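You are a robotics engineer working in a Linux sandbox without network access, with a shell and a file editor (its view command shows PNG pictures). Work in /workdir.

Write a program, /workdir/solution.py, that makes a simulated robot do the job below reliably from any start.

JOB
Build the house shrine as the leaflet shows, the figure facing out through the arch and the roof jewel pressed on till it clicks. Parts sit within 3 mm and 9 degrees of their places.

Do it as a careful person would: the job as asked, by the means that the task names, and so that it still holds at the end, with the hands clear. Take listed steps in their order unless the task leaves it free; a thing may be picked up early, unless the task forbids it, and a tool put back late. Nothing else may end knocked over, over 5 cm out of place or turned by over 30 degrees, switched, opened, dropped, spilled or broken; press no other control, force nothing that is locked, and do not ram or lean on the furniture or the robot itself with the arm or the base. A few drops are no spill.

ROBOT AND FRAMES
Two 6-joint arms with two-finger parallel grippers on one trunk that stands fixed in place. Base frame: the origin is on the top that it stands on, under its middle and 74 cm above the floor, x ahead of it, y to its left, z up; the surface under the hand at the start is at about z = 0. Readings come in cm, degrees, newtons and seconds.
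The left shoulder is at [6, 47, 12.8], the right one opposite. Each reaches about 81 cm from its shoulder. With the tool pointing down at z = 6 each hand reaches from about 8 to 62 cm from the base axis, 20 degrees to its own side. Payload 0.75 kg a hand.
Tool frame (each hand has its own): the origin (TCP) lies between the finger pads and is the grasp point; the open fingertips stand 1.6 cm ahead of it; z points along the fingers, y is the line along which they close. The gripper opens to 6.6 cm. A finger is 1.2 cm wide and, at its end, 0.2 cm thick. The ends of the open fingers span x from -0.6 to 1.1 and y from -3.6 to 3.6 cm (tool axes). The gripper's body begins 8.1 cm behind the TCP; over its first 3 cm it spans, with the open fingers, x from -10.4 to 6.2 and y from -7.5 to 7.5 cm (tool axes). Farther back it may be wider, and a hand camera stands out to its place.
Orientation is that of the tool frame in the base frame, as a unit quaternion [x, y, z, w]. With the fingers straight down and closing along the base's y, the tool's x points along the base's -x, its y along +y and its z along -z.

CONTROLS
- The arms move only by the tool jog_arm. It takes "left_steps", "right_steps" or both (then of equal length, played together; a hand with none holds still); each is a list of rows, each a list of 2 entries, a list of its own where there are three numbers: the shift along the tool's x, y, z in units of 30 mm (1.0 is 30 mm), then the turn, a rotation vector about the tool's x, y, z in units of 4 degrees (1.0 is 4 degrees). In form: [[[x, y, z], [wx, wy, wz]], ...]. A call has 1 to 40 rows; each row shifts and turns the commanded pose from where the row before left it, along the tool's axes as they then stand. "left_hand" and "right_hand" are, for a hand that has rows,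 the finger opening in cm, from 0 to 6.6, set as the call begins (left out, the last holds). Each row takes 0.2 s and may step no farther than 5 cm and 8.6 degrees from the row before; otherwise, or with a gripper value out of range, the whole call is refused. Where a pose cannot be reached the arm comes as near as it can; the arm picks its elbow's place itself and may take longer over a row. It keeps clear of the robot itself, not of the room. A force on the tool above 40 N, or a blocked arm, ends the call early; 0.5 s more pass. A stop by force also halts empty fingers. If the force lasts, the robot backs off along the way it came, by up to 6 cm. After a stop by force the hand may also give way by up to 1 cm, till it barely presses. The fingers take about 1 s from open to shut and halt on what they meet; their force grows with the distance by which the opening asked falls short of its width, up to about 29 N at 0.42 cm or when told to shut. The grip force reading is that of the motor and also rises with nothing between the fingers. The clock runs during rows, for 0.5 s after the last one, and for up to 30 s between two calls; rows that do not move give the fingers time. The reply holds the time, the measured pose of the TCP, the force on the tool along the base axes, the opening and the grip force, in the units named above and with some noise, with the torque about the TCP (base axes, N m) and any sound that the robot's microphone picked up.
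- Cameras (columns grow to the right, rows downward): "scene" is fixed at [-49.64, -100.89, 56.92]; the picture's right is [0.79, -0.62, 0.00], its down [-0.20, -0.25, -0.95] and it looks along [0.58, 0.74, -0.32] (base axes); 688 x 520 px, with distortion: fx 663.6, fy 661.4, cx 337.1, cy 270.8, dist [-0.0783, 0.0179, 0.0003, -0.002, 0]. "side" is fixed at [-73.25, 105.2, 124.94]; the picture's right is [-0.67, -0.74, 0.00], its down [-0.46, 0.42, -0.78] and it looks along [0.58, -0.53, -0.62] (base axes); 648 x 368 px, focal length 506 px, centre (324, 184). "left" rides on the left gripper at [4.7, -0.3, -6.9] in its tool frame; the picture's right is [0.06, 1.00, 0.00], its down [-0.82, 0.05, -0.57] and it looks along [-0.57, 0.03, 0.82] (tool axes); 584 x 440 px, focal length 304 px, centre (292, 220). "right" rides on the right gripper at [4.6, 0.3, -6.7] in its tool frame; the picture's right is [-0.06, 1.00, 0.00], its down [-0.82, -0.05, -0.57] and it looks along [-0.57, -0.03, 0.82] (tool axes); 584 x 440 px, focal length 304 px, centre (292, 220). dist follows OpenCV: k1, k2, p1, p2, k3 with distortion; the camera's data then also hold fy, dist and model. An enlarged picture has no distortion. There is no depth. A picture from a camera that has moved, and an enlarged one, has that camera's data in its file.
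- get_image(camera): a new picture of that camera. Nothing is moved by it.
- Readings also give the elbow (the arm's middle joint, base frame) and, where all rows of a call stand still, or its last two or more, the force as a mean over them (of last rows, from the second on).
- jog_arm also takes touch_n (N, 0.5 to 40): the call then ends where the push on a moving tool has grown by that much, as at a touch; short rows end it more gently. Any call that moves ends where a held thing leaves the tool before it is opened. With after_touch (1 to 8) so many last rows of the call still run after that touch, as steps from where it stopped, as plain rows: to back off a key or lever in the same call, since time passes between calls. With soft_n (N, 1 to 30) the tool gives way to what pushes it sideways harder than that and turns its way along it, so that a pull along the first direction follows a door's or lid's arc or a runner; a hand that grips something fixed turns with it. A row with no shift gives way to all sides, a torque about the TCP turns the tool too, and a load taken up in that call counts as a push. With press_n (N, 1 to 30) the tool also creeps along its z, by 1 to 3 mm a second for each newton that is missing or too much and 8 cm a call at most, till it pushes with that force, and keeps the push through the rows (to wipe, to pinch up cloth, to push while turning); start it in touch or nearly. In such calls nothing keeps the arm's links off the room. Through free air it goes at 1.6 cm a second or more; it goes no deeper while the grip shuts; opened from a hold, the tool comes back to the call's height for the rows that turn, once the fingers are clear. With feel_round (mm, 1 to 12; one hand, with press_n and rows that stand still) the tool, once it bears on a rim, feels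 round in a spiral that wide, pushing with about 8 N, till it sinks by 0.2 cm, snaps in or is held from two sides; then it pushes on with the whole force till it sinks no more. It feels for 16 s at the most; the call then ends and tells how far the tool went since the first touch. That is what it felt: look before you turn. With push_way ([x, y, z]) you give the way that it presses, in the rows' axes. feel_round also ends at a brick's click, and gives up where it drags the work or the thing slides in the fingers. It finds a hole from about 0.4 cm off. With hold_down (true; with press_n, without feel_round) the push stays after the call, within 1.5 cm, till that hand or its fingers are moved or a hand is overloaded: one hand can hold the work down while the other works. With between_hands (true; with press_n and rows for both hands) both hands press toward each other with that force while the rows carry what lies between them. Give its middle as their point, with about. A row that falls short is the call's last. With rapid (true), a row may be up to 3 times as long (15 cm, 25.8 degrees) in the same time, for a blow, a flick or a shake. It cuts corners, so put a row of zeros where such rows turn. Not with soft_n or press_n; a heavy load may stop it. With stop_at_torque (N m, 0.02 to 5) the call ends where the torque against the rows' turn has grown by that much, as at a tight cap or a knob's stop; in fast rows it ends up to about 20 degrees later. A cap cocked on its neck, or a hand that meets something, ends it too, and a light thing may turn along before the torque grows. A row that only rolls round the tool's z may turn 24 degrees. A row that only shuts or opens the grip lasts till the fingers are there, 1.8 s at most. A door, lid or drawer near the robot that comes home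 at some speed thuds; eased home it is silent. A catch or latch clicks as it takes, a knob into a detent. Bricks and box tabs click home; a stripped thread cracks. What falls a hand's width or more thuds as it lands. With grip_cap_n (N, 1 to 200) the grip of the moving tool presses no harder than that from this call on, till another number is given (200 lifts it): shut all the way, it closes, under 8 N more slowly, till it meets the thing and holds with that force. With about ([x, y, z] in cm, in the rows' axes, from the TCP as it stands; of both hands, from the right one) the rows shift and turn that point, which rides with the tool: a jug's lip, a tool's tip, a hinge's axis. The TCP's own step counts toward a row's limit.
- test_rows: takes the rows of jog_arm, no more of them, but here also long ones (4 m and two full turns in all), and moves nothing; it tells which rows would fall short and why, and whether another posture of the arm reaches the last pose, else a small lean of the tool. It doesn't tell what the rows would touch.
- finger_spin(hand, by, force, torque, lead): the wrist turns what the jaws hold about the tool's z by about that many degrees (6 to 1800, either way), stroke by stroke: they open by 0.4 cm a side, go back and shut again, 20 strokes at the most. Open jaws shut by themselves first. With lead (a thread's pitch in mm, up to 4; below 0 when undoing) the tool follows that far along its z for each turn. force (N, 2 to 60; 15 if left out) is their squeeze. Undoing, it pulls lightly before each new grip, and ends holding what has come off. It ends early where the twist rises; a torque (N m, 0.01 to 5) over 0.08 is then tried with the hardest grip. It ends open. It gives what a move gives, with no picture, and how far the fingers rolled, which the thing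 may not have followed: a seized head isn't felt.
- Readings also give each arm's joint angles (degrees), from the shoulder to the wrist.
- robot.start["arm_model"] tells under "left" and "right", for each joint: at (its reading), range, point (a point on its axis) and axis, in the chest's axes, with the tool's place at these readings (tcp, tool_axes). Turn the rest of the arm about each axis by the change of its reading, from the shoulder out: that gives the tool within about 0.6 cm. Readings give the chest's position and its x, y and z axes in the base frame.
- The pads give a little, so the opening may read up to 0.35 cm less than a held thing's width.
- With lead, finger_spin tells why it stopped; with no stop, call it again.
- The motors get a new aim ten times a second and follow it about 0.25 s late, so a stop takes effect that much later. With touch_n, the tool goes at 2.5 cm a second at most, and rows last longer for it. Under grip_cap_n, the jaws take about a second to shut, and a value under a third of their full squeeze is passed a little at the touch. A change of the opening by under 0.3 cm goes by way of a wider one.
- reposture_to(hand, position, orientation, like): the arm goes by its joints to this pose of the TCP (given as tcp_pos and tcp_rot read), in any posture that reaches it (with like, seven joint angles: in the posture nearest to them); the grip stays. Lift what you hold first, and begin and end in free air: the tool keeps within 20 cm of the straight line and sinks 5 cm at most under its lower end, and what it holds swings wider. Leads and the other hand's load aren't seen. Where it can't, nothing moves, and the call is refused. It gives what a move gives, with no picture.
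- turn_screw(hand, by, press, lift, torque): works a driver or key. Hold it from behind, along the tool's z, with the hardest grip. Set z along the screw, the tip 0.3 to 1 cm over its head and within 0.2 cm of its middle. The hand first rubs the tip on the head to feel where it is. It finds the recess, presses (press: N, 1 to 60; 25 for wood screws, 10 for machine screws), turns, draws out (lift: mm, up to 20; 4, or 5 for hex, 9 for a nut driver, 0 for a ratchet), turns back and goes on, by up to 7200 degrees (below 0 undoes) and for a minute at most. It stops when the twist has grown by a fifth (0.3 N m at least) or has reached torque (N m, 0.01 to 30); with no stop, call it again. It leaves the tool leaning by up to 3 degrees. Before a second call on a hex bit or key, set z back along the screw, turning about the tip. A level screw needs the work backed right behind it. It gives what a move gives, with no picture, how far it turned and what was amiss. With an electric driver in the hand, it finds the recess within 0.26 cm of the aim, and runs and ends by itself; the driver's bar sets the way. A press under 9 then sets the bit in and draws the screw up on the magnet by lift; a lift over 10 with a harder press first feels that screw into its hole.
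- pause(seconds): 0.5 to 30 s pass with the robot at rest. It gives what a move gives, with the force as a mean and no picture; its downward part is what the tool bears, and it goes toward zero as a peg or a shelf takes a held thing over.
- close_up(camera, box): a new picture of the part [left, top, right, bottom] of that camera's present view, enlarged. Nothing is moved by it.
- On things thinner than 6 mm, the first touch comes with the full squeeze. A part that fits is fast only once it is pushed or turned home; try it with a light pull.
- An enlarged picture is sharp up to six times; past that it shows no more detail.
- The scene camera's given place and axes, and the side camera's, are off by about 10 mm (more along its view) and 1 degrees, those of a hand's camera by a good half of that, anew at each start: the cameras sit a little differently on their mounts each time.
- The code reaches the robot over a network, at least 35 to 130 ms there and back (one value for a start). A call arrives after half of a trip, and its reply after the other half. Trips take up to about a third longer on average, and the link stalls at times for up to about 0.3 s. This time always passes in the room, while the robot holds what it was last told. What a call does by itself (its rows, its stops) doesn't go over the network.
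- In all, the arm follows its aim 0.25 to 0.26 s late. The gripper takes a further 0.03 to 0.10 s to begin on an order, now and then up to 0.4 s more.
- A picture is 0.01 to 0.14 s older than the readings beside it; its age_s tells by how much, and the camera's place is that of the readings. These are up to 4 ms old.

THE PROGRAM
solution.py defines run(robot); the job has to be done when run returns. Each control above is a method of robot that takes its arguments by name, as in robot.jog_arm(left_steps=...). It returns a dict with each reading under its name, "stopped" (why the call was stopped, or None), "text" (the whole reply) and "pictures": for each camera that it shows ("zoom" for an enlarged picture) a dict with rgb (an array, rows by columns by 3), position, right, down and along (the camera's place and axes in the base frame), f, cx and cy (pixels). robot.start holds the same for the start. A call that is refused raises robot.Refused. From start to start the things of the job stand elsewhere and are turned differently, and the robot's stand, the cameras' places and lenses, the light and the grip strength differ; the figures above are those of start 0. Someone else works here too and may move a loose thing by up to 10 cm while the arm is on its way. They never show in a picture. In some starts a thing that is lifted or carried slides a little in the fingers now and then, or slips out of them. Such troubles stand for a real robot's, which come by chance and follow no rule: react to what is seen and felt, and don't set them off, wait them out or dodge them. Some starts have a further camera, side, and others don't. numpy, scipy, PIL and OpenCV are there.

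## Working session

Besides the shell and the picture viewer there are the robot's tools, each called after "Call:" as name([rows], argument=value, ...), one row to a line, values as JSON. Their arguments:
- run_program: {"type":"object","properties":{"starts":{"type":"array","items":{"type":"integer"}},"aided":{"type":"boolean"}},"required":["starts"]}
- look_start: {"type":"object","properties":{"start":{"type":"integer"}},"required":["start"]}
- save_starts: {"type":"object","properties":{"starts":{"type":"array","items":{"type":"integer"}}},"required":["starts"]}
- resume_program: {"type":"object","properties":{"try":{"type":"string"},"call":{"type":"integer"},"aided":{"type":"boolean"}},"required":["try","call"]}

Start 0 reads:
time_s: 0.0
left_tcp_pos: [33.02, 12.76, 21.69]
left_tcp_rot: [0.0, 1.0, 0.005, -0.004]
left_ft_force: [-0.4, -0.5, 0.5]
left_wrist_torque: [0.0, -0.01, 0.0]
left_finger_gap: 6.62
left_gripper_force: 0.0
left_joint angles: [51.7, 15.9, 0.0, 70.9, 0.1, 94.0, 51.6]
left_elbow: [14.69, 36.17, 39.92]
right_tcp_pos: [33.36, -11.85, 24.52]
right_tcp_rot: [-0.001, 1.0, -0.005, -0.003]
right_ft_force: [0.6, -0.2, -0.3]
right_wrist_torque: [-0.01, 0.02, 0.02]
right_finger_gap: 6.58
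right_gripper_force: 0.0
right_joint angles: [52.1, 18.6, 0.0, 61.5, 0.0, 100.6, 51.9]
right_elbow: [15.38, -34.89, 39.52]
chest position: [0.0, -0.02, 12.79]
chest axes: [[1.0, 0.0004, 0.0], [-0.0004, 1.0, 0.0], [0.0, 0.0, 1.0]]
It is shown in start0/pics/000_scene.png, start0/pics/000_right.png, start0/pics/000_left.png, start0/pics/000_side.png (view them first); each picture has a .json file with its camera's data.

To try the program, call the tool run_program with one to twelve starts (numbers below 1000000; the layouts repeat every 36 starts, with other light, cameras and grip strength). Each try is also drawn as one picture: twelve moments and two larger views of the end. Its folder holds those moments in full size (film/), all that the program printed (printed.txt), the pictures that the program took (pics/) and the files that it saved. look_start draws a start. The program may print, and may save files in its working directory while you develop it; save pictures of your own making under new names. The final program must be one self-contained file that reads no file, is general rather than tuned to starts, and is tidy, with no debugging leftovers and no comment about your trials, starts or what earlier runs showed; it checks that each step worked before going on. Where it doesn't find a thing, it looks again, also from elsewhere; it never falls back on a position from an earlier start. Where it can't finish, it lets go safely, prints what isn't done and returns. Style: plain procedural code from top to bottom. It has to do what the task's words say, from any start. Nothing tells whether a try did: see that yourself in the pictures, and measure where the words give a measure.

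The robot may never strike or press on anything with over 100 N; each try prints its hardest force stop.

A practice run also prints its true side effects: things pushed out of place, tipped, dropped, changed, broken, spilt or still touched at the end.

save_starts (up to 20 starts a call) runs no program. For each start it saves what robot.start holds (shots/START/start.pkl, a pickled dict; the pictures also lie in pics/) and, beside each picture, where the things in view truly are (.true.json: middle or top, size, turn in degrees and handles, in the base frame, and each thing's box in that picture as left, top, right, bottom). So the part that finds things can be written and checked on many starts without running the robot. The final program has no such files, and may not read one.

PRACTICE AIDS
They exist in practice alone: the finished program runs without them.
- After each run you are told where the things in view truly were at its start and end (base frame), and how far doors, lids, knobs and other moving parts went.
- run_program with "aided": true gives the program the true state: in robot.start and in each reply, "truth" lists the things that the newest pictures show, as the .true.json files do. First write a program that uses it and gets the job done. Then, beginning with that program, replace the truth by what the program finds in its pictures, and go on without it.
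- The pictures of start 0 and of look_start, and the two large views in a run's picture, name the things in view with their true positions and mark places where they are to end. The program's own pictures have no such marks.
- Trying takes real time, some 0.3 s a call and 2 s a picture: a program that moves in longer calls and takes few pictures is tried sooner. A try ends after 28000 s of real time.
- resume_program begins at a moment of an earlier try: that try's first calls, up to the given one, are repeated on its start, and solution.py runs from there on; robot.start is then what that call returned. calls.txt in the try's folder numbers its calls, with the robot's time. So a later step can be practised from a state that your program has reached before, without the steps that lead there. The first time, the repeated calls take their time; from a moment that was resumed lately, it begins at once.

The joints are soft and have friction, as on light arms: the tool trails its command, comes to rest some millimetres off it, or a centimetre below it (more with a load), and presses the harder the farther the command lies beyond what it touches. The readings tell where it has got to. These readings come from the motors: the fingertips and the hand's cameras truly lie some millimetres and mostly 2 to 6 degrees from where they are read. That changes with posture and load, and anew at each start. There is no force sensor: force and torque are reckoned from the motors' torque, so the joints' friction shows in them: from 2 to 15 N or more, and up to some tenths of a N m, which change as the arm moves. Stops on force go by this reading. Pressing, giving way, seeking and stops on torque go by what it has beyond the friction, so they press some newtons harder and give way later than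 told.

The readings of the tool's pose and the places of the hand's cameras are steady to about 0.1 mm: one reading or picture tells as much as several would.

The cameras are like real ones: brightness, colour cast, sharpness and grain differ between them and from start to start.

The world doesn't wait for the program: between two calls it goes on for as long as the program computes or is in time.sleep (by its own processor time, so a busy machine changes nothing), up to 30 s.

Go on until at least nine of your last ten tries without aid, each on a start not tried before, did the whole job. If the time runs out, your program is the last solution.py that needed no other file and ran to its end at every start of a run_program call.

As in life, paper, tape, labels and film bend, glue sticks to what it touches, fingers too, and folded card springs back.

```bash
cd /workdir; ls -laR . | head -50; cat start0/pics/*.json; nproc; free -g; python3 -c "import cv2, numpy, scipy; print(cv2.__version__, numpy.__version__, scipy.__version__)"
```

```text
.:
total 16
drwxr-xr-x  4 agent agent 4096 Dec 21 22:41 .
drwxr-xr-x 22 root  root  4096 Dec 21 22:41 ..
drwxr-xr-x  2 agent agent 4096 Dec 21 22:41 pics
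drwxr-xr-x  3 agent agent 4096 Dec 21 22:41 start0

./pics:
total 8
drwxr-xr-x 2 agent agent 4096 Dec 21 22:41 .
drwxr-xr-x 4 agent agent 4096 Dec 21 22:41 ..

./start0:
total 12
drwxr-xr-x 3 agent agent 4096 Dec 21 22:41 .
drwxr-xr-x 4 agent agent 4096 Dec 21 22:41 ..
drwxr-xr-x 2 agent agent 4096 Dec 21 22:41 pics

./start0/pics:
total 1520
drwxr-xr-x 2 agent agent   4096 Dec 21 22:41 .
drwxr-xr-x 3 agent agent   4096 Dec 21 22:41 ..
-rw-r--r-- 1 agent agent    191 Jan  1  1970 000_left.json
-rw-r--r-- 1 agent agent 339985 Jan  1  1970 000_left.png
-rw-r--r-- 1 agent agent    198 Jan  1  1970 000_right.json
-rw-r--r-- 1 agent agent 341771 Jan  1  1970 000_right.png
-rw-r--r-- 1 agent agent    274 Jan  1  1970 000_scene.json
-rw-r--r-- 1 agent agent 484901 Jan  1  1970 000_scene.png
-rw-r--r-- 1 agent agent    198 Jan  1  1970 000_side.json
-rw-r--r-- 1 agent agent 354701 Jan  1  1970 000_side.png
{"position": [28.39, 12.53, 28.61], "right": [-0.06, 0.9982, 0.0108], "down": [0.8219, 0.0433, 0.568], "along": [0.5665, 0.043, -0.8229], "f": 303.9, "cx": 292.0, "cy": 220.0, "age_s": 0.016}{"position": [28.73, -11.42, 31.23], "right": [0.0562, 0.9983, -0.0107], "down": [0.8208, -0.0402, 0.5697], "along": [0.5684, -0.0408, -0.8217], "f": 303.9, "cx": 292.0, "cy": 220.0, "age_s": 0.016}{"position": [-49.64, -100.89, 56.92], "right": [0.7861, -0.6181, 0.0], "down": [-0.1997, -0.2539, -0.9464], "along": [0.585, 0.7439, -0.323], "f": 663.6, "cx": 337.1, "cy": 270.8, "fy": 661.4, "dist": [-0.0783, 0.0179, 0.0003, -0.002, 0], "model": "radial", "age_s": 0.096}{"position": [-73.25, 105.2, 124.94], "right": [-0.6719, -0.7406, 0.0], "down": [-0.4605, 0.4177, -0.7832], "along": [0.5801, -0.5263, -0.6217], "f": 505.5, "cx": 324.0, "cy": 184.0, "age_s": 0.089}2
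               total        used        free      shared  buff/cache   available
Mem:               3           0           3           0           0           3
Swap:              0           0           0
4.12.0 2.3.5 1.16.1
```

View /workdir/start0/pics/000_scene.png

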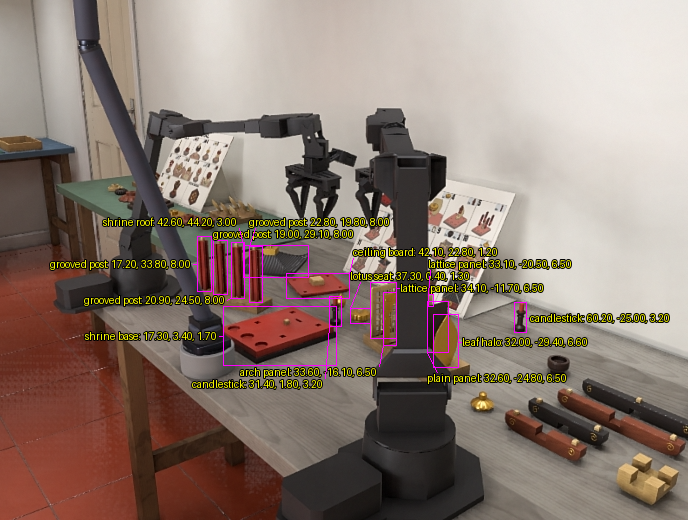

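View /workdir/start0/pics/000_right.png

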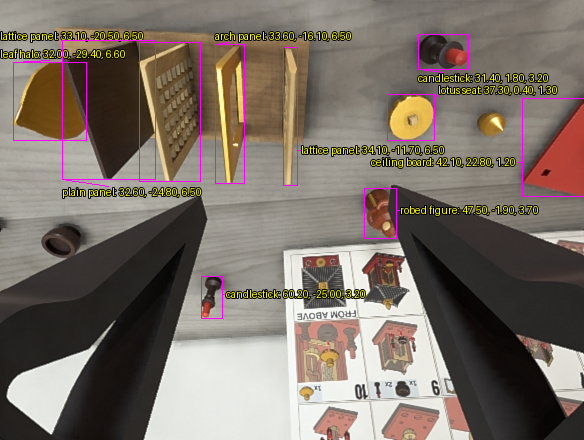

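View /workdir/start0/pics/000_left.png

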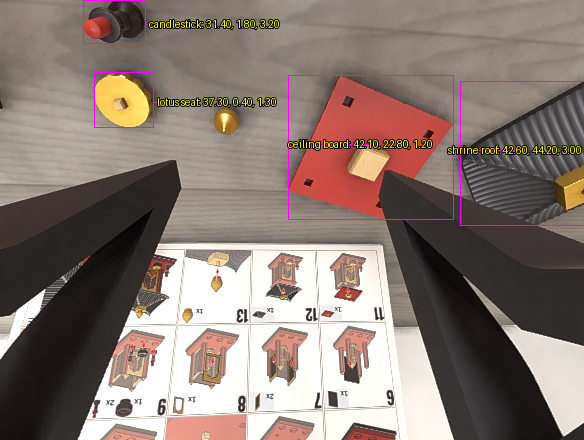

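View /workdir/start0/pics/000_side.png

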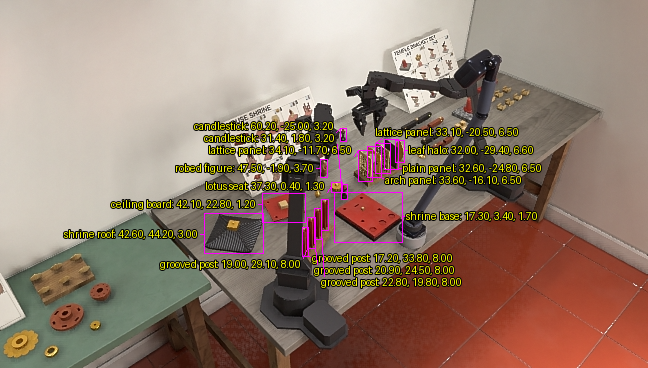

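Call:
save_starts(starts=[0,1,2,3,4,5,6,7,8,9,10,11,12,13,14,15,16,17,18,19])

```text
shots/0: start.pkl, pics/000_scene.true.json, pics/000_right.true.json, pics/000_left.true.json, pics/000_side.true.json
shots/1: start.pkl, pics/000_scene.true.json, pics/000_right.true.json, pics/000_left.true.json, pics/000_side.true.json
shots/2: start.pkl, pics/000_scene.true.json, pics/000_right.true.json, pics/000_left.true.json, pics/000_side.true.json
shots/3: start.pkl, pics/000_scene.true.json, pics/000_right.true.json, pics/000_left.true.json, pics/000_side.true.json
shots/4: start.pkl, pics/000_scene.true.json, pics/000_right.true.json, pics/000_left.true.json, pics/000_side.true.json
shots/5: start.pkl, pics/000_scene.true.json, pics/000_right.true.json, pics/000_left.true.json, pics/000_side.true.json
shots/6: start.pkl, pics/000_scene.true.json, pics/000_right.true.json, pics/000_left.true.json, pics/000_side.true.json
shots/7: start.pkl, pics/000_scene.true.json, pics/000_right.true.json, pics/000_left.true.json, pics/000_side.true.json
shots/8: start.pkl, pics/000_scene.true.json, pics/000_right.true.json, pics/000_left.true.json, pics/000_side.true.json
shots/9: start.pkl, pics/000_scene.true.json, pics/000_right.true.json, pics/000_left.true.json, pics/000_side.true.json
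shots/10: start.pkl, pics/000_scene.true.json, pics/000_right.true.json, pics/000_left.true.json, pics/000_side.true.json
shots/11: start.pkl, pics/000_scene.true.json, pics/000_right.true.json, pics/000_left.true.json, pics/000_side.true.json
shots/12: start.pkl, pics/000_scene.true.json, pics/000_right.true.json, pics/000_left.true.json, pics/000_side.true.json
shots/13: start.pkl, pics/000_scene.true.json, pics/000_right.true.json, pics/000_left.true.json, pics/000_side.true.json
shots/14: start.pkl, pics/000_scene.true.json, pics/000_right.true.json, pics/000_left.true.json, pics/000_side.true.json
shots/15: start.pkl, pics/000_scene.true.json, pics/000_right.true.json, pics/000_left.true.json, pics/000_side.true.json
shots/16: start.pkl, pics/000_scene.true.json, pics/000_right.true.json, pics/000_left.true.json, pics/000_side.true.json
shots/17: start.pkl, pics/000_scene.true.json, pics/000_right.true.json, pics/000_left.true.json, pics/000_side.true.json
shots/18: start.pkl, pics/000_scene.true.json, pics/000_right.true.json, pics/000_left.true.json, pics/000_side.true.json
shots/19: start.pkl, pics/000_scene.true.json, pics/000_right.true.json, pics/000_left.true.json, pics/000_side.true.json
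```

```bash
cd /workdir; ls shots/0 shots/0/pics; python3 -c "
import pickle,json
d=pickle.load(open('shots/0/start.pkl','rb'))
for k,v in d.items():
    if k=='pictures':
        for c,p in v.items(): print(c,{a:(b if a!='rgb' else b.shape) for a,b in p.items()})
    else: print(k,repr(v)[:2500])
"; cat shots/0/pics/*side.true.json
```

```text
shots/0:
pics
start.pkl

shots/0/pics:
000_left.json
000_left.png
000_left.true.json
000_right.json
000_right.png
000_right.true.json
000_scene.json
000_scene.png
000_scene.true.json
000_side.json
000_side.png
000_side.true.json
stopped None
text 'time_s: 0.0\nleft_tcp_pos: [33.02, 12.76, 21.69]\nleft_tcp_rot: [0.0, 1.0, 0.005, -0.004]\nleft_ft_force: [-0.4, -0.5, 0.5]\nleft_wrist_torque: [0.0, -0.01, 0.0]\nleft_finger_gap: 6.62\nleft_gripper_force: 0.0\nleft_joint angles: [51.7, 15.9, 0.0, 70.9, 0.1, 94.0, 51.6]\nleft_elbow: [14.69, 36.17, 39.92]\nright_tcp_pos: [33.36, -11.85, 24.52]\nright_tcp_rot: [-0.001, 1.0, -0.005, -0.003]\nright_ft_force: [0.6, -0.2, -0.3]\nright_wrist_torque: [-0.01, 0.02, 0.02]\nright_finger_gap: 6.58\nright_gripper_force: 0.0\nright_joint angles: [52.1, 18.6, 0.0, 61.5, 0.0, 100.6, 51.9]\nright_elbow: [15.38, -34.89, 39.52]\nchest position: [0.0, -0.02, 12.79]\nchest axes: [[1.0, 0.0004, 0.0], [-0.0004, 1.0, 0.0], [0.0, 0.0, 1.0]]'
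time_s 0.0
left_tcp_pos [33.02, 12.76, 21.69]
left_tcp_rot [0.0, 1.0, 0.005, -0.004]
left_ft_force [-0.4, -0.5, 0.5]
left_wrist_torque [0.0, -0.01, 0.0]
left_finger_gap 6.62
left_gripper_force 0.0
left_joint angles [51.7, 15.9, 0.0, 70.9, 0.1, 94.0, 51.6]
left_elbow [14.69, 36.17, 39.92]
right_tcp_pos [33.36, -11.85, 24.52]
right_tcp_rot [-0.001, 1.0, -0.005, -0.003]
right_ft_force [0.6, -0.2, -0.3]
right_wrist_torque [-0.01, 0.02, 0.02]
right_finger_gap 6.58
right_gripper_force 0.0
right_joint angles [52.1, 18.6, 0.0, 61.5, 0.0, 100.6, 51.9]
right_elbow [15.38, -34.89, 39.52]
chest position [0.0, -0.02, 12.79]
chest axes [[1.0, 0.0004, 0.0], [-0.0004, 1.0, 0.0], [0.0, 0.0, 1.0]]
scene {'position': array([ -49.64, -100.89,   56.92]), 'right': array([ 0.7861, -0.6181,  0.    ]), 'down': array([-0.1997, -0.2539, -0.9464]), 'along': array([ 0.585 ,  0.7439, -0.323 ]), 'f': 663.6, 'cx': 337.1, 'cy': 270.8, 'fy': 661.4, 'dist': array([-0.0783,  0.0179,  0.0003, -0.002 ,  0.    ]), 'model': 'radial', 'age_s': 0.096, 'rgb': (520, 688, 3)}
right {'position': array([ 28.73, -11.42,  31.23]), 'right': array([ 0.0562,  0.9983, -0.0107]), 'down': array([ 0.8208, -0.0402,  0.5697]), 'along': array([ 0.5684, -0.0408, -0.8217]), 'f': 303.9, 'cx': 292.0, 'cy': 220.0, 'age_s': 0.016, 'rgb': (440, 584, 3)}
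left {'position': array([28.39, 12.53, 28.61]), 'right': array([-0.06  ,  0.9982,  0.0108]), 'down': array([0.8219, 0.0433, 0.568 ]), 'along': array([ 0.5665,  0.043 , -0.8229]), 'f': 303.9, 'cx': 292.0, 'cy': 220.0, 'age_s': 0.016, 'rgb': (440, 584, 3)}
side {'position': array([-73.25, 105.2 , 124.94]), 'right': array([-0.6719, -0.7406,  0.    ]), 'down': array([-0.4605,  0.4177, -0.7832]), 'along': array([ 0.5801, -0.5263, -0.6217]), 'f': 505.5, 'cx': 324.0, 'cy': 184.0, 'age_s': 0.089, 'rgb': (368, 648, 3)}
arm_model {'left': {'at': [51.68, 15.92, 0.0, 70.92, 0.08, 93.98, 51.59], 'range': [[-175.0, 175.0], [-104.0, 70.0], [0.0, 0.0], [2.0, 178.0], [-175.0, 175.0], [-105.0, 126.0], [-175.0, 175.0]], 'point': [[6.0, 47.0, -4.8], [6.0, 47.0, 0.0], [6.0, 47.0, 0.0], [14.65, 36.05, 27.22], [27.04, 20.38, 28.32], [33.23, 12.55, 28.87], [33.12, 12.66, 18.4]], 'axis': [[0.0, 0.0, -1.0], [0.7846, 0.62, 0.0], [0.0, 0.0, 0.0], [0.7846, 0.62, 0.0], [-0.6191, 0.7834, -0.0551], [0.7846, 0.62, -0.0015], [0.0101, -0.0104, 0.9999]], 'slides': [False, False, False, False, False, False, False], 'tcp': [33.03, 12.76, 8.9], 'tool_axes': [[-1.0, 0.0009, 0.0093], [0.001, 0.9999, 0.0104], [-0.0093, 0.0104, -0.9999]]}, 'right': {'at': [52.1, 18.61, 0.0, 61.52, 0.02, 100.59, 51.92], 'range': [[-175.0, 175.0], [-104.0, 70.0], [0.0, 0.0], [2.0, 178.0], [-175.0, 175.0], [-105.0, 126.0], [-175.0, 175.0]], 'point': [[6.0, -47.0, -4.8], [6.0, -47.0, 0.0], [6.0, -47.0, 0.0], [15.35, -34.99, 26.53], [27.45, -19.44, 29.96], [33.51, -11.67, 31.67], [33.42, -11.77, 21.2]], 'axis': [[0.0, 0.0, 1.0], [-0.789, 0.6143, 0.0], [0.0, 0.0, 0.0], [-0.789, 0.6143, 0.0], [0.6053, 0.7774, 0.1713], [-0.7891, 0.6143, 0.0003], [-0.008, -0.0098, -0.9999]], 'slides': [False, False, False, False, False, False, False], 'tcp':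 [33.36, -11.87, 11.7], 'tool_axes': [[-1.0, -0.0022, 0.0072], [-0.0023, 1.0, -0.0097], [-0.0072, -0.0098, -0.9999]]}}
{"time_s": 0.0, "things": [{"name": "shrine base", "centre": [17.3, 3.4, 1.7], "size": [15.0, 19.6, 3.3], "yaw": -88.0, "tilt": 0, "foot_top_z": [0.0, 3.3], "box": [334, 192, 402, 242]}, {"name": "lotus seat", "centre": [37.3, 0.4, 1.3], "size": [4.4, 4.4, 2.6], "yaw": -165.0, "tilt": 0, "foot_top_z": [0.0, 2.6], "box": [331, 182, 342, 192]}, {"name": "robed figure", "centre": [47.5, -1.9, 3.7], "size": [3.2, 2.6, 7.4], "yaw": -47.0, "tilt": 0, "foot_top_z": [0.0, 7.4], "box": [320, 159, 327, 177]}, {"name": "leaf halo", "centre": [32.0, -29.4, 6.6], "size": [5.5, 0.7, 11.2], "yaw": -7.0, "tilt": 0, "foot_top_z": [1.0, 12.2], "box": [395, 140, 404, 162]}, {"name": "lattice panel", "centre": [34.1, -11.7, 6.5], "size": [7.9, 0.5, 11.8], "yaw": -7.0, "tilt": 1, "foot_top_z": [0.6, 12.4], "box": [358, 150, 372, 181]}, {"name": "arch panel", "centre": [33.6, -16.1, 6.5], "size": [7.9, 0.5, 11.8], "yaw": -7.0, "tilt": 2, "foot_top_z": [0.6, 12.4], "box": [367, 146, 381, 177]}, {"name": "lattice panel", "centre": [33.1, -20.5, 6.5], "size": [7.9, 0.5, 11.8], "yaw": -7.0, "tilt": 1, "foot_top_z": [0.6, 12.4], "box": [375, 143, 390, 173]}, {"name": "plain panel", "centre": [32.6, -24.8, 6.5], "size": [7.9, 0.5, 11.8], "yaw": -7.0, "tilt": 1, "foot_top_z": [0.6, 12.4], "box": [384, 139, 398, 169]}, {"name": "grooved post", "centre": [17.2, 33.8, 8.0], "size": [1.8, 1.8, 14.0], "yaw": -68.0, "tilt": 0, "foot_top_z": [1.0, 15.0], "box": [302, 227, 308, 256]}, {"name": "grooved post", "centre": [19.0, 29.1, 8.0], "size": [1.8, 1.8, 14.0], "yaw": -68.0, "tilt": 0, "foot_top_z": [1.0, 15.0], "box": [307, 217, 315, 248]}, {"name": "grooved post", "centre": [20.9, 24.5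, 8.0], "size": [1.8, 1.8, 14.0], "yaw": -68.0, "tilt": 0, "foot_top_z": [1.0, 15.0], "box": [314, 208, 321, 239]}, {"name": "grooved post", "centre": [22.8, 19.8, 8.0], "size": [1.8, 1.8, 14.0], "yaw": -68.0, "tilt": 0, "foot_top_z": [1.0, 15.0], "box": [321, 199, 328, 230]}, {"name": "ceiling board", "centre": [42.1, 22.8, 1.2], "size": [12.4, 12.4, 2.4], "yaw": -107.0, "tilt": 0, "foot_top_z": [0.0, 2.4], "box": [262, 193, 305, 222]}, {"name": "shrine roof", "centre": [42.6, 44.2, 3.0], "size": [16.4, 16.4, 6.0], "yaw": -51.0, "tilt": 0, "foot_top_z": [0.0, 6.0], "box": [204, 213, 263, 253]}, {"name": "candlestick", "centre": [31.4, 1.8, 3.2], "size": [2.4, 2.4, 6.4], "yaw": -53.0, "tilt": 0, "foot_top_z": [0.0, 6.4], "box": [341, 184, 347, 199]}, {"name": "candlestick", "centre": [60.2, -25.0, 3.2], "size": [2.4, 2.4, 6.4], "yaw": 144.0, "tilt": 0, "foot_top_z": [0.0, 6.4], "box": [340, 128, 346, 141]}]}
```

Call:
save_starts(starts=[20,21,22,23,24,25,26,27,28,29,30,31,32,33,34,35])

```text
shots/20: start.pkl, pics/000_scene.true.json, pics/000_right.true.json, pics/000_left.true.json, pics/000_side.true.json
shots/21: start.pkl, pics/000_scene.true.json, pics/000_right.true.json, pics/000_left.true.json, pics/000_side.true.json
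shots/22: start.pkl, pics/000_scene.true.json, pics/000_right.true.json, pics/000_left.true.json, pics/000_side.true.json
shots/23: start.pkl, pics/000_scene.true.json, pics/000_right.true.json, pics/000_left.true.json, pics/000_side.true.json
shots/24: start.pkl, pics/000_scene.true.json, pics/000_right.true.json, pics/000_left.true.json, pics/000_side.true.json
shots/25: start.pkl, pics/000_scene.true.json, pics/000_right.true.json, pics/000_left.true.json, pics/000_side.true.json
shots/26: start.pkl, pics/000_scene.true.json, pics/000_right.true.json, pics/000_left.true.json, pics/000_side.true.json
shots/27: start.pkl, pics/000_scene.true.json, pics/000_right.true.json, pics/000_left.true.json, pics/000_side.true.json
shots/28: start.pkl, pics/000_scene.true.json, pics/000_right.true.json, pics/000_left.true.json, pics/000_side.true.json
shots/29: start.pkl, pics/000_scene.true.json, pics/000_right.true.json, pics/000_left.true.json, pics/000_side.true.json
shots/30: start.pkl, pics/000_scene.true.json, pics/000_right.true.json, pics/000_left.true.json, pics/000_side.true.json
shots/31: start.pkl, pics/000_scene.true.json, pics/000_right.true.json, pics/000_left.true.json, pics/000_side.true.json
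shots/32: start.pkl, pics/000_scene.true.json, pics/000_right.true.json, pics/000_left.true.json, pics/000_side.true.json
shots/33: start.pkl, pics/000_scene.true.json, pics/000_right.true.json, pics/000_left.true.json, pics/000_side.true.json
shots/34: start.pkl, pics/000_scene.true.json, pics/000_right.true.json, pics/000_left.true.json, pics/000_side.true.json
shots/35: start.pkl, pics/000_scene.true.json, pics/000_right.true.json, pics/000_left.true.json, pics/000_side.true.json
```

```bash
cd /workdir; cat > tools_truth.py <<'E'
import json,glob
def truth(s):
    T=[]
    for f in sorted(glob.glob(f'shots/{s}/pics/*.true.json')):
        for t in json.load(open(f))['things']:
            if not any(u['name']==t['name'] and u['centre']==t['centre'] for u in T): T.append(t)
    return T
E
python3 -c "
from tools_truth import *
for s in [0,1,2,3]:
    print(s)
    for t in sorted(truth(s),key=lambda t:t['name']): print('  ',{k:v for k,v in t.items() if k not in('box',)}.values())
"
```

```text
0
   dict_values(['arch panel', [33.6, -16.1, 6.5], [7.9, 0.5, 11.8], -7.0, 2, [0.6, 12.4]])
   dict_values(['candlestick', [31.4, 1.8, 3.2], [2.4, 2.4, 6.4], -53.0, 0, [0.0, 6.4]])
   dict_values(['candlestick', [60.2, -25.0, 3.2], [2.4, 2.4, 6.4], 144.0, 0, [0.0, 6.4]])
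   dict_values(['ceiling board', [42.1, 22.8, 1.2], [12.4, 12.4, 2.4], -107.0, 0, [0.0, 2.4]])
   dict_values(['grooved post', [17.2, 33.8, 8.0], [1.8, 1.8, 14.0], -68.0, 0, [1.0, 15.0]])
   dict_values(['grooved post', [19.0, 29.1, 8.0], [1.8, 1.8, 14.0], -68.0, 0, [1.0, 15.0]])
   dict_values(['grooved post', [20.9, 24.5, 8.0], [1.8, 1.8, 14.0], -68.0, 0, [1.0, 15.0]])
   dict_values(['grooved post', [22.8, 19.8, 8.0], [1.8, 1.8, 14.0], -68.0, 0, [1.0, 15.0]])
   dict_values(['lattice panel', [34.1, -11.7, 6.5], [7.9, 0.5, 11.8], -7.0, 1, [0.6, 12.4]])
   dict_values(['lattice panel', [33.1, -20.5, 6.5], [7.9, 0.5, 11.8], -7.0, 1, [0.6, 12.4]])
   dict_values(['leaf halo', [32.0, -29.4, 6.6], [5.5, 0.7, 11.2], -7.0, 0, [1.0, 12.2]])
   dict_values(['lotus seat', [37.3, 0.4, 1.3], [4.4, 4.4, 2.6], -165.0, 0, [0.0, 2.6]])
   dict_values(['plain panel', [32.6, -24.8, 6.5], [7.9, 0.5, 11.8], -7.0, 1, [0.6, 12.4]])
   dict_values(['robed figure', [47.5, -1.9, 3.7], [3.2, 2.6, 7.4], -47.0, 0, [0.0, 7.4]])
   dict_values(['shrine base', [17.3, 3.4, 1.7], [15.0, 19.6, 3.3], -88.0, 0, [0.0, 3.3]])
   dict_values(['shrine roof', [42.6, 44.2, 3.0], [16.4, 16.4, 6.0], -51.0, 0, [0.0, 6.0]])
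1
   dict_values(['arch panel', [43.6, -29.0, 6.5], [7.9, 0.5, 11.8], 1.0, 2, [0.6, 12.4]])
   dict_values(['candlestick', [43.1, -14.8, 3.2], [2.4, 2.4, 6.4], -55.0, 0, [0.0, 6.4]])
   dict_values(['candlestick', [32.0, -23.4, 3.2], [2.4, 2.4, 6.4], -86.0, 0, [0.0, 6.4]])
   dict_values(['ceiling board', [43.7, 16.1, 1.2], [12.4, 12.4, 2.4], -95.0, 0, [0.0, 2.4]])
   dict_values(['grooved post', [25.4, 36.3, 8.0], [1.8, 1.8, 14.0], -108.0, 0, [1.0, 15.0]])
   dict_values(['grooved post', [23.9, 31.5, 8.0], [1.8, 1.8, 14.0], -108.0, 0, [1.0, 15.0]])
   dict_values(['grooved post', [22.3, 26.8, 8.0], [1.8, 1.8, 14.0], -108.0, 0, [1.0, 15.0]])
   dict_values(['grooved post', [20.7, 22.0, 8.0], [1.8, 1.8, 14.0], -108.0, 0, [1.0, 15.0]])
   dict_values(['lattice panel', [43.5, -24.6, 6.5], [7.9, 0.5, 11.8], 1.0, 1, [0.6, 12.4]])
   dict_values(['lattice panel', [43.6, -33.4, 6.5], [7.9, 0.5, 11.8], 1.0, 1, [0.6, 12.4]])
   dict_values(['leaf halo', [43.7, -42.3, 6.6], [5.5, 0.7, 11.2], 1.0, 0, [1.0, 12.2]])
   dict_values(['lotus seat', [41.6, -3.6, 1.3], [4.4, 4.4, 2.6], 179.0, 0, [0.0, 2.6]])
   dict_values(['plain panel', [43.7, -37.8, 6.5], [7.9, 0.5, 11.8], 1.0, 1, [0.6, 12.4]])
   dict_values(['robed figure', [35.2, -31.9, 3.7], [3.2, 2.6, 7.4], 47.0, 0, [0.0, 7.4]])
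   dict_values(['shrine base', [20.9, 1.5, 1.7], [15.0, 19.6, 3.3], -65.0, 0, [0.0, 3.3]])
   dict_values(['shrine roof', [49.6, 39.5, 3.0], [16.4, 16.4, 6.0], 60.0, 0, [0.0, 6.0]])
2
   dict_values(['arch panel', [30.8, -24.6, 6.5], [7.9, 0.5, 11.8], -1.0, 2, [0.6, 12.4]])
   dict_values(['candlestick', [31.8, -48.9, 3.2], [2.4, 2.4, 6.4], -7.0, 0, [0.0, 6.4]])
   dict_values(['candlestick', [50.6, -6.8, 3.2], [2.4, 2.4, 6.4], 44.0, 0, [0.0, 6.4]])
   dict_values(['ceiling board', [43.9, 22.2, 1.2], [12.4, 12.4, 2.4], -81.0, 0, [0.0, 2.4]])
   dict_values(['grooved post', [26.6, 32.5, 8.0], [1.8, 1.8, 14.0], -79.0, 0, [1.0, 15.0]])
   dict_values(['grooved post', [27.6, 27.6, 8.0], [1.8, 1.8, 14.0], -79.0, 0, [1.0, 15.0]])
   dict_values(['grooved post', [28.5, 22.7, 8.0], [1.8, 1.8, 14.0], -79.0, 0, [1.0, 15.0]])
   dict_values(['grooved post', [29.5, 17.8, 8.0], [1.8, 1.8, 14.0], -79.0, 0, [1.0, 15.0]])
   dict_values(['lattice panel', [30.9, -20.2, 6.5], [7.9, 0.5, 11.8], -1.0, 1, [0.6, 12.4]])
   dict_values(['lattice panel', [30.7, -29.0, 6.5], [7.9, 0.5, 11.8], -1.0, 1, [0.6, 12.4]])
   dict_values(['leaf halo', [30.5, -38.0, 6.6], [5.5, 0.7, 11.2], -1.0, 0, [1.0, 12.2]])
   dict_values(['lotus seat', [20.5, -34.9, 1.3], [4.4, 4.4, 2.6], 40.0, 0, [0.0, 2.6]])
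   dict_values(['plain panel', [30.6, -33.4, 6.5], [7.9, 0.5, 11.8], -1.0, 1, [0.6, 12.4]])
   dict_values(['robed figure', [15.1, -2.4, 3.7], [3.2, 2.6, 7.4], -69.0, 0, [0.0, 7.4]])
   dict_values(['shrine base', [36.1, 2.6, 1.7], [15.0, 19.6, 3.3], -85.0, 0, [0.0, 3.3]])
   dict_values(['shrine roof', [49.1, 41.4, 3.0], [16.4, 16.4, 6.0], -165.0, 0, [0.0, 6.0]])
3
   dict_values(['arch panel', [40.8, -18.1, 6.5], [7.9, 0.5, 11.8], 2.0, 2, [0.6, 12.4]])
   dict_values(['candlestick', [33.6, -45.4, 3.2], [2.4, 2.4, 6.4], -80.0, 0, [0.0, 6.4]])
   dict_values(['candlestick', [48.3, -2.8, 3.2], [2.4, 2.4, 6.4], 137.0, 0, [0.0, 6.4]])
   dict_values(['ceiling board', [41.9, 20.4, 1.2], [12.4, 12.4, 2.4], -94.0, 0, [0.0, 2.4]])
   dict_values(['grooved post', [17.0, 30.4, 8.0], [1.8, 1.8, 14.0], -71.0, 0, [1.0, 15.0]])
   dict_values(['grooved post', [18.6, 25.7, 8.0], [1.8, 1.8, 14.0], -71.0, 0, [1.0, 15.0]])
   dict_values(['grooved post', [20.2, 20.9, 8.0], [1.8, 1.8, 14.0], -71.0, 0, [1.0, 15.0]])
   dict_values(['grooved post', [21.8, 16.2, 8.0], [1.8, 1.8, 14.0], -71.0, 0, [1.0, 15.0]])
   dict_values(['lattice panel', [40.7, -13.7, 6.5], [7.9, 0.5, 11.8], 2.0, 1, [0.6, 12.4]])
   dict_values(['lattice panel', [41.0, -22.5, 6.5], [7.9, 0.5, 11.8], 2.0, 1, [0.6, 12.4]])
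   dict_values(['leaf halo', [41.2, -31.4, 6.6], [5.5, 0.7, 11.2], 2.0, 0, [1.0, 12.2]])
   dict_values(['lotus seat', [9.2, -10.7, 1.3], [4.4, 4.4, 2.6], -147.0, 0, [0.0, 2.6]])
   dict_values(['plain panel', [41.1, -26.9, 6.5], [7.9, 0.5, 11.8], 2.0, 1, [0.6, 12.4]])
   dict_values(['robed figure', [49.5, -26.9, 3.7], [3.2, 2.6, 7.4], 51.0, 0, [0.0, 7.4]])
   dict_values(['shrine base', [35.2, 2.1, 1.7], [15.0, 19.6, 3.3], -90.0, 0, [0.0, 3.3]])
   dict_values(['shrine roof', [52.8, 40.2, 3.0], [16.4, 16.4, 6.0], -174.0, 0, [0.0, 6.0]])
```

```bash
cd /workdir; cat > solution.py <<'E'
import numpy as np, cv2, pickle
from scipy.spatial.transform import Rotation as Rot
def run(robot):
    S=robot.start
    st={'r':S}
    def pose(h):
        r=st['r']; return np.array(r[h+'_tcp_pos']),Rot.from_quat(r[h+'_tcp_rot'])
    def go(h,p,R):
        p0,R0=pose(h)
        n=int(max(np.linalg.norm(p-p0)/3,(R0.inv()*R).magnitude()/np.radians(7),1))+1
        rv=(R0.inv()*R).as_rotvec()/n
        rows=[]
        for i in range(n):
            Ri=R0*Rot.from_rotvec(rv*i)
            rows.append([(Ri.inv().apply((p-p0)/n)/3).tolist(),(np.degrees(rv)/4).tolist()])
        st['r']=robot.jog_arm(**{h+'_steps':rows})
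        print(st['r']['text'], list(st['r']['pictures']))
    D=Rot.from_quat([0,1,0,0])
    go('left',np.array([42,8,30.]),Rot.from_euler('y',-45,degrees=True)*D)
    r=robot.get_image(camera='left')
    print(r['text'],r.keys())
    for box in ([100,0,484,290],[150,0,300,110],[280,0,430,110],[150,100,300,210],[280,100,430,210]):
        r=robot.close_up(camera='left',box=box)
        print(r['text'],{k:(v if k!='rgb' else v.shape) for k,v in r['pictures']['zoom'].items()})
E
```

```text
(no output)
```

Call:
run_program(starts=[0], aided=true)

```text
start 0: the program ran to its end; ended at 3 s after 7 calls; force stops 0; side effects: none; picture: runs/003_start0/film.png
truly, at the start (base frame, cm): shrine base middle [17.3, 3.4, 1.7], turned -88.0 degrees; lotus seat middle [37.3, 0.4, 1.3], turned -165.0 degrees; robed figure middle [47.5, -1.9, 3.7], turned -47.0 degrees; leaf halo middle [32.0, -29.4, 6.6], turned -7.0 degrees; lattice panel middle [34.1, -11.7, 6.5], turned -7.0 degrees; arch panel middle [33.6, -16.1, 6.5], turned -7.0 degrees; lattice panel middle [33.1, -20.5, 6.5], turned -7.0 degrees; plain panel middle [32.6, -24.8, 6.5], turned -7.0 degrees; grooved post middle [17.2, 33.8, 8.0], turned -68.0 degrees; grooved post middle [19.0, 29.1, 8.0], turned -68.0 degrees; grooved post middle [20.9, 24.5, 8.0], turned -68.0 degrees; grooved post middle [22.8, 19.8, 8.0], turned -68.0 degrees; ceiling board middle [42.1, 22.8, 1.2], turned -107.0 degrees; shrine roof middle [42.6, 44.2, 3.0], turned -51.0 degrees; candlestick middle [31.4, 1.8, 3.2], turned -53.0 degrees; candlestick middle [60.2, -25.0, 3.2], turned 144.0 degrees
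truly, at the end (base frame, cm): shrine base middle [17.3, 3.4, 1.7], turned -88.0 degrees; lotus seat middle [37.3, 0.4, 1.3], turned -165.0 degrees; robed figure middle [47.5, -1.9, 3.7], turned -47.0 degrees; leaf halo middle [32.0, -29.4, 6.6], turned -7.0 degrees; lattice panel middle [34.1, -11.7, 6.5], turned -7.0 degrees; arch panel middle [33.6, -16.1, 6.5], turned -7.0 degrees; lattice panel middle [33.1, -20.5, 6.5], turned -7.0 degrees; plain panel middle [32.6, -24.8, 6.5], turned -7.0 degrees; grooved post middle [17.2, 33.8, 8.0], turned -68.0 degrees; grooved post middle [19.0, 29.1, 8.0], turned -68.0 degrees; grooved post middle [20.9, 24.5, 8.0], turned -68.0 degrees; grooved post middle [22.8, 19.8, 8.0], turned -68.0 degrees; ceiling board middle [42.1, 22.8, 1.2], turned -107.0 degrees; shrine roof middle [42.6, 44.2, 3.0], turned -51.0 degrees; candlestick middle [31.4, 1.8, 3.2], turned -53.0 degrees; candlestick middle [60.2, -25.0, 3.2], turned 144.0 degrees
time_s: 2.1
left_tcp_pos: [41.72, 8.29, 30.17]
left_tcp_rot: [-0.002, 0.926, -0.001, 0.377]
left_ft_force: [-3.2, 4.4, -1.4]
left_wrist_torque: [0.05, 0.06, 0.06]
left_finger_gap: 6.62
left_gripper_force: 0.0
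left_joint angles: [60.6, 17.7, 0.0, 62.9, -38.6, 77.2, 62.1]
left_elbow: [13.09, 34.25, 39.68]
right_tcp_pos: [33.37, -11.85, 24.5]
right_tcp_rot: [-0.001, 1.0, -0.004, -0.003]
right_ft_force: [1.5, 2.2, 1.6]
right_wrist_torque: [-0.05, 0.06, 0.0]
right_finger_gap: 6.58
right_gripper_force: 0.1
right_joint angles: [52.1, 18.6, 0.0, 61.6, 0.0, 100.5, 51.9]
right_elbow: [15.41, -34.89, 39.35]
left joints allow a turn about the tool's z of: [230.0, -110.0]
chest position: [0.0, -0.02, 12.79]
chest axes: [[1.0, 0.0, 0.0], [0.0, 1.0, 0.0], [0.0, 0.0, 1.0]] []
taken dict_keys(['stopped', 'text', 'taken', 'truth', 'pictures'])
1.52 times; it has an f, cx and cy of its own {'position': array([33.61,  8.09, 31.84]), 'right': array([-0.0459,  0.9979, -0.0467]), 'down': array([0.1775, 0.0541, 0.9826]), 'along': array([ 0.983 ,  0.0368, -0.1796]), 'f': 461.1, 'cx': 292.0, 'cy': 333.8, 'age_s': 0.026, 'rgb': (440, 584, 3)}
3.89 times; it has an f, cx and cy of its own {'position': array([33.62,  8.06, 31.88]), 'right': array([-0.0459,  0.9978, -0.0477]), 'down': array([0.1772, 0.0551, 0.9826]), 'along': array([ 0.9831,  0.0366, -0.1793]), 'f': 1183.2, 'cx': 552.9, 'cy': 856.5, 'age_s': 0.032, 'rgb': (440, 584, 3)}
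3.89 times; it has an f, cx and cy of its own {'position': array([33.62,  8.06, 31.89]), 'right': array([-0.0458,  0.9978, -0.0479]), 'down': array([0.1771, 0.0553, 0.9827]), 'along': array([ 0.9832,  0.0365, -0.1792]), 'f': 1183.2, 'cx': 46.7, 'cy': 856.5, 'age_s': 0.015, 'rgb': (440, 584, 3)}
3.89 times; it has an f, cx and cy of its own {'position': array([33.62,  8.06, 31.89]), 'right': array([-0.0458,  0.9978, -0.048 ]), 'down': array([0.177 , 0.0554, 0.9827]), 'along': array([ 0.9832,  0.0365, -0.1791]), 'f': 1183.2, 'cx': 552.9, 'cy': 473.1, 'age_s': 0.031, 'rgb': (440, 584, 3)}
3.89 times; it has an f, cx and cy of its own {'position': array([33.62,  8.05, 31.89]), 'right': array([-0.0457,  0.9978, -0.0481]), 'down': array([0.177 , 0.0555, 0.9827]), 'along': array([ 0.9832,  0.0364, -0.179 ]), 'f': 1183.2, 'cx': 46.7, 'cy': 473.1, 'age_s': 0.034, 'rgb': (440, 584, 3)}
```

```bash
cd /workdir; ls -R runs | head -50; cat runs/003_start0/calls.txt
```

```text
runs:
003_start0

runs/003_start0:
calls.txt
film
film.png
pics
printed.txt
solution.py

runs/003_start0/film:
00_0s.png
01_0s.png
02_0s.png
03_0s.png
04_0s.png
05_0s.png
06_3s.png
07_3s.png
08_3s.png
09_3s.png
10_3s.png
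11_3s.png

runs/003_start0/pics:
000_left.json
000_left.png
000_right.json
000_right.png
000_scene.json
000_scene.png
000_side.json
000_side.png
002_left.json
002_left.png
003_zoom.json
003_zoom.png
004_zoom.json
004_zoom.png
005_zoom.json
005_zoom.png
006_zoom.json
006_zoom.png
007_zoom.json
007_zoom.png
1 2.1 s jog_arm
2 2.2 s get_image
3 2.4 s close_up
4 2.5 s close_up
5 2.6 s close_up
6 2.8 s close_up
7 3.0 s close_up
```

View /workdir/runs/003_start0/pics/002_left.png

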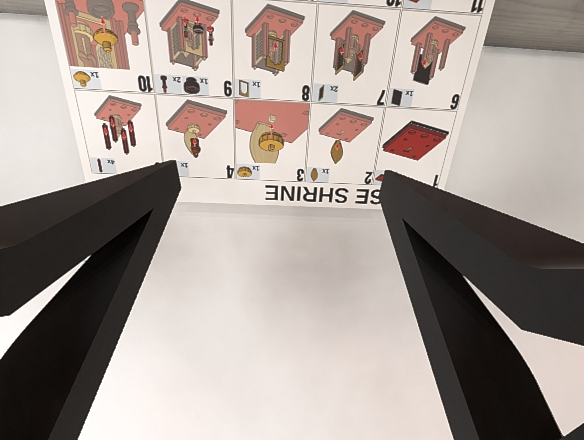

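View /workdir/runs/003_start0/film.png

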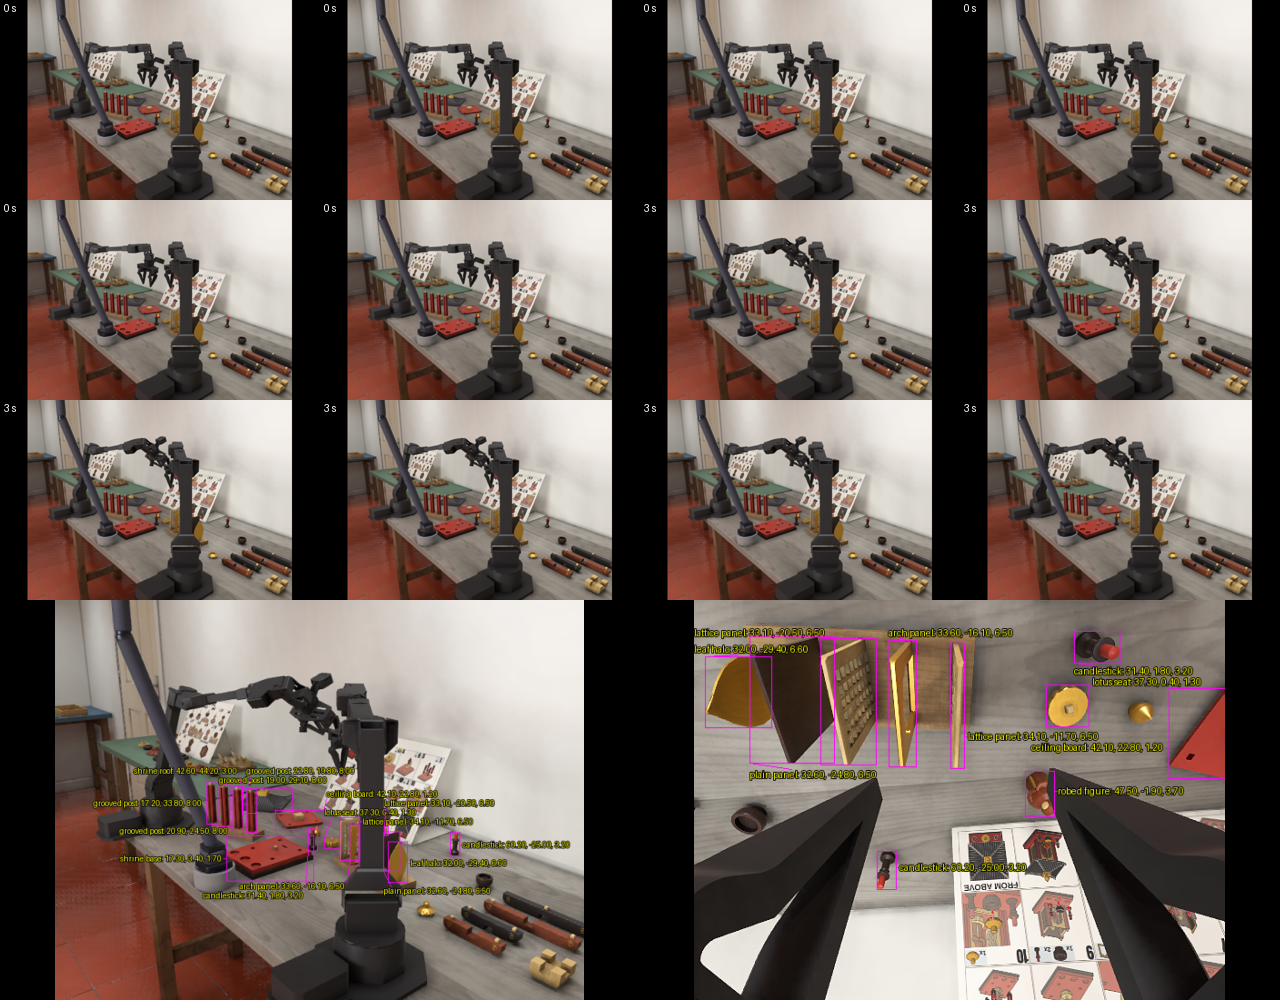

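```bash
cd /workdir; cat > solution.py <<'E'
import numpy as np, cv2, pickle
from scipy.spatial.transform import Rotation as Rot
def run(robot):
    S=robot.start
    st={'r':S}
    def pose(h):
        r=st['r']; return np.array(r[h+'_tcp_pos']),Rot.from_quat(r[h+'_tcp_rot'])
    def go(h,p,R):
        p0,R0=pose(h)
        n=int(max(np.linalg.norm(p-p0)/3,(R0.inv()*R).magnitude()/np.radians(7),1))+1
        rv=(R0.inv()*R).as_rotvec()/n
        rows=[]
        for i in range(n):
            Ri=R0*Rot.from_rotvec(rv*i)
            rows.append([(Ri.inv().apply((p-p0)/n)/3).tolist(),(np.degrees(rv)/4).tolist()])
        st['r']=robot.jog_arm(**{h+'_steps':rows})
    D=Rot.from_quat([0,1,0,0])
    go('left',np.array([42,8,33.]),Rot.from_euler('y',-50,degrees=True)*D)
    go('left',np.array([40,8,36.]),Rot.from_euler('y',-43,degrees=True)*D)
    go('left',np.array([40,8,40.]),Rot.from_euler('y',-38,degrees=True)*D)
    robot.pause(seconds=1)
    r=robot.get_image(camera='left')
    go('left',np.array([40,8,26.]),Rot.from_euler('y',-40,degrees=True)*D)
    go('left',np.array([42,6,24.]),Rot.from_euler('y',-55,degrees=True)*D)
    robot.pause(seconds=1)
    r=robot.get_image(camera='left')
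    go('left',np.array([42,6,30.]),Rot.from_euler('y',-30,degrees=True)*D)
    robot.pause(seconds=1)
    r=robot.get_image(camera='left')
    for y in (0,65,130):
      for x in (60,180,300):
        r=robot.close_up(camera='left',box=[x,y,x+160,y+120])
E
```

```text
(no output)
```

Call:
run_program(starts=[0])

```text
start 0: the program ran to its end; ended at 16 s after 21 calls; force stops 0; side effects: none; picture: runs/004_start0/film.png
truly, at the start (base frame, cm): shrine base middle [17.3, 3.4, 1.7], turned -88.0 degrees; lotus seat middle [37.3, 0.4, 1.3], turned -165.0 degrees; robed figure middle [47.5, -1.9, 3.7], turned -47.0 degrees; leaf halo middle [32.0, -29.4, 6.6], turned -7.0 degrees; lattice panel middle [34.1, -11.7, 6.5], turned -7.0 degrees; arch panel middle [33.6, -16.1, 6.5], turned -7.0 degrees; lattice panel middle [33.1, -20.5, 6.5], turned -7.0 degrees; plain panel middle [32.6, -24.8, 6.5], turned -7.0 degrees; grooved post middle [17.2, 33.8, 8.0], turned -68.0 degrees; grooved post middle [19.0, 29.1, 8.0], turned -68.0 degrees; grooved post middle [20.9, 24.5, 8.0], turned -68.0 degrees; grooved post middle [22.8, 19.8, 8.0], turned -68.0 degrees; ceiling board middle [42.1, 22.8, 1.2], turned -107.0 degrees; shrine roof middle [42.6, 44.2, 3.0], turned -51.0 degrees; candlestick middle [31.4, 1.8, 3.2], turned -53.0 degrees; candlestick middle [60.2, -25.0, 3.2], turned 144.0 degrees
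truly, at the end (base frame, cm): shrine base middle [17.3, 3.4, 1.7], turned -88.0 degrees; lotus seat middle [37.3, 0.4, 1.3], turned -165.0 degrees; robed figure middle [47.5, -1.9, 3.7], turned -47.0 degrees; leaf halo middle [32.0, -29.4, 6.6], turned -7.0 degrees; lattice panel middle [34.1, -11.7, 6.5], turned -7.0 degrees; arch panel middle [33.6, -16.1, 6.5], turned -7.0 degrees; lattice panel middle [33.1, -20.5, 6.5], turned -7.0 degrees; plain panel middle [32.6, -24.8, 6.5], turned -7.0 degrees; grooved post middle [17.2, 33.8, 8.0], turned -68.0 degrees; grooved post middle [19.0, 29.1, 8.0], turned -68.0 degrees; grooved post middle [20.9, 24.5, 8.0], turned -68.0 degrees; grooved post middle [22.8, 19.8, 8.0], turned -68.0 degrees; ceiling board middle [42.1, 22.8, 1.2], turned -107.0 degrees; shrine roof middle [42.6, 44.2, 3.0], turned -51.0 degrees; candlestick middle [31.4, 1.8, 3.2], turned -53.0 degrees; candlestick middle [60.2, -25.0, 3.2], turned 144.0 degrees
```

```bash
cd /workdir; ls runs/004_start0/pics/*.png; python3 -c "
import cv2,glob,numpy as np
f=sorted(glob.glob('runs/004_start0/pics/0[0-9][0-9]_left.png'))[1:]
ims=[cv2.rotate(cv2.imread(x),cv2.ROTATE_180) for x in f]
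cv2.imwrite('/tmp/a.png',np.hstack(ims))
f=sorted(glob.glob('runs/004_start0/pics/*zoom.png'))
ims=[cv2.imread(x) for x in f]
cv2.imwrite('/tmp/b.png',cv2.rotate(np.vstack([np.hstack(ims[i:i+3]) for i in (0,3,6)]),cv2.ROTATE_180))
"
```

```text
runs/004_start0/pics/000_left.png
runs/004_start0/pics/000_right.png
runs/004_start0/pics/000_scene.png
runs/004_start0/pics/000_side.png
runs/004_start0/pics/006_left.png
runs/004_start0/pics/010_left.png
runs/004_start0/pics/014_left.png
runs/004_start0/pics/015_zoom.png
runs/004_start0/pics/016_zoom.png
runs/004_start0/pics/017_zoom.png
runs/004_start0/pics/018_zoom.png
runs/004_start0/pics/019_zoom.png
runs/004_start0/pics/020_zoom.png
runs/004_start0/pics/021_zoom.png
runs/004_start0/pics/022_zoom.png
runs/004_start0/pics/023_zoom.png
```

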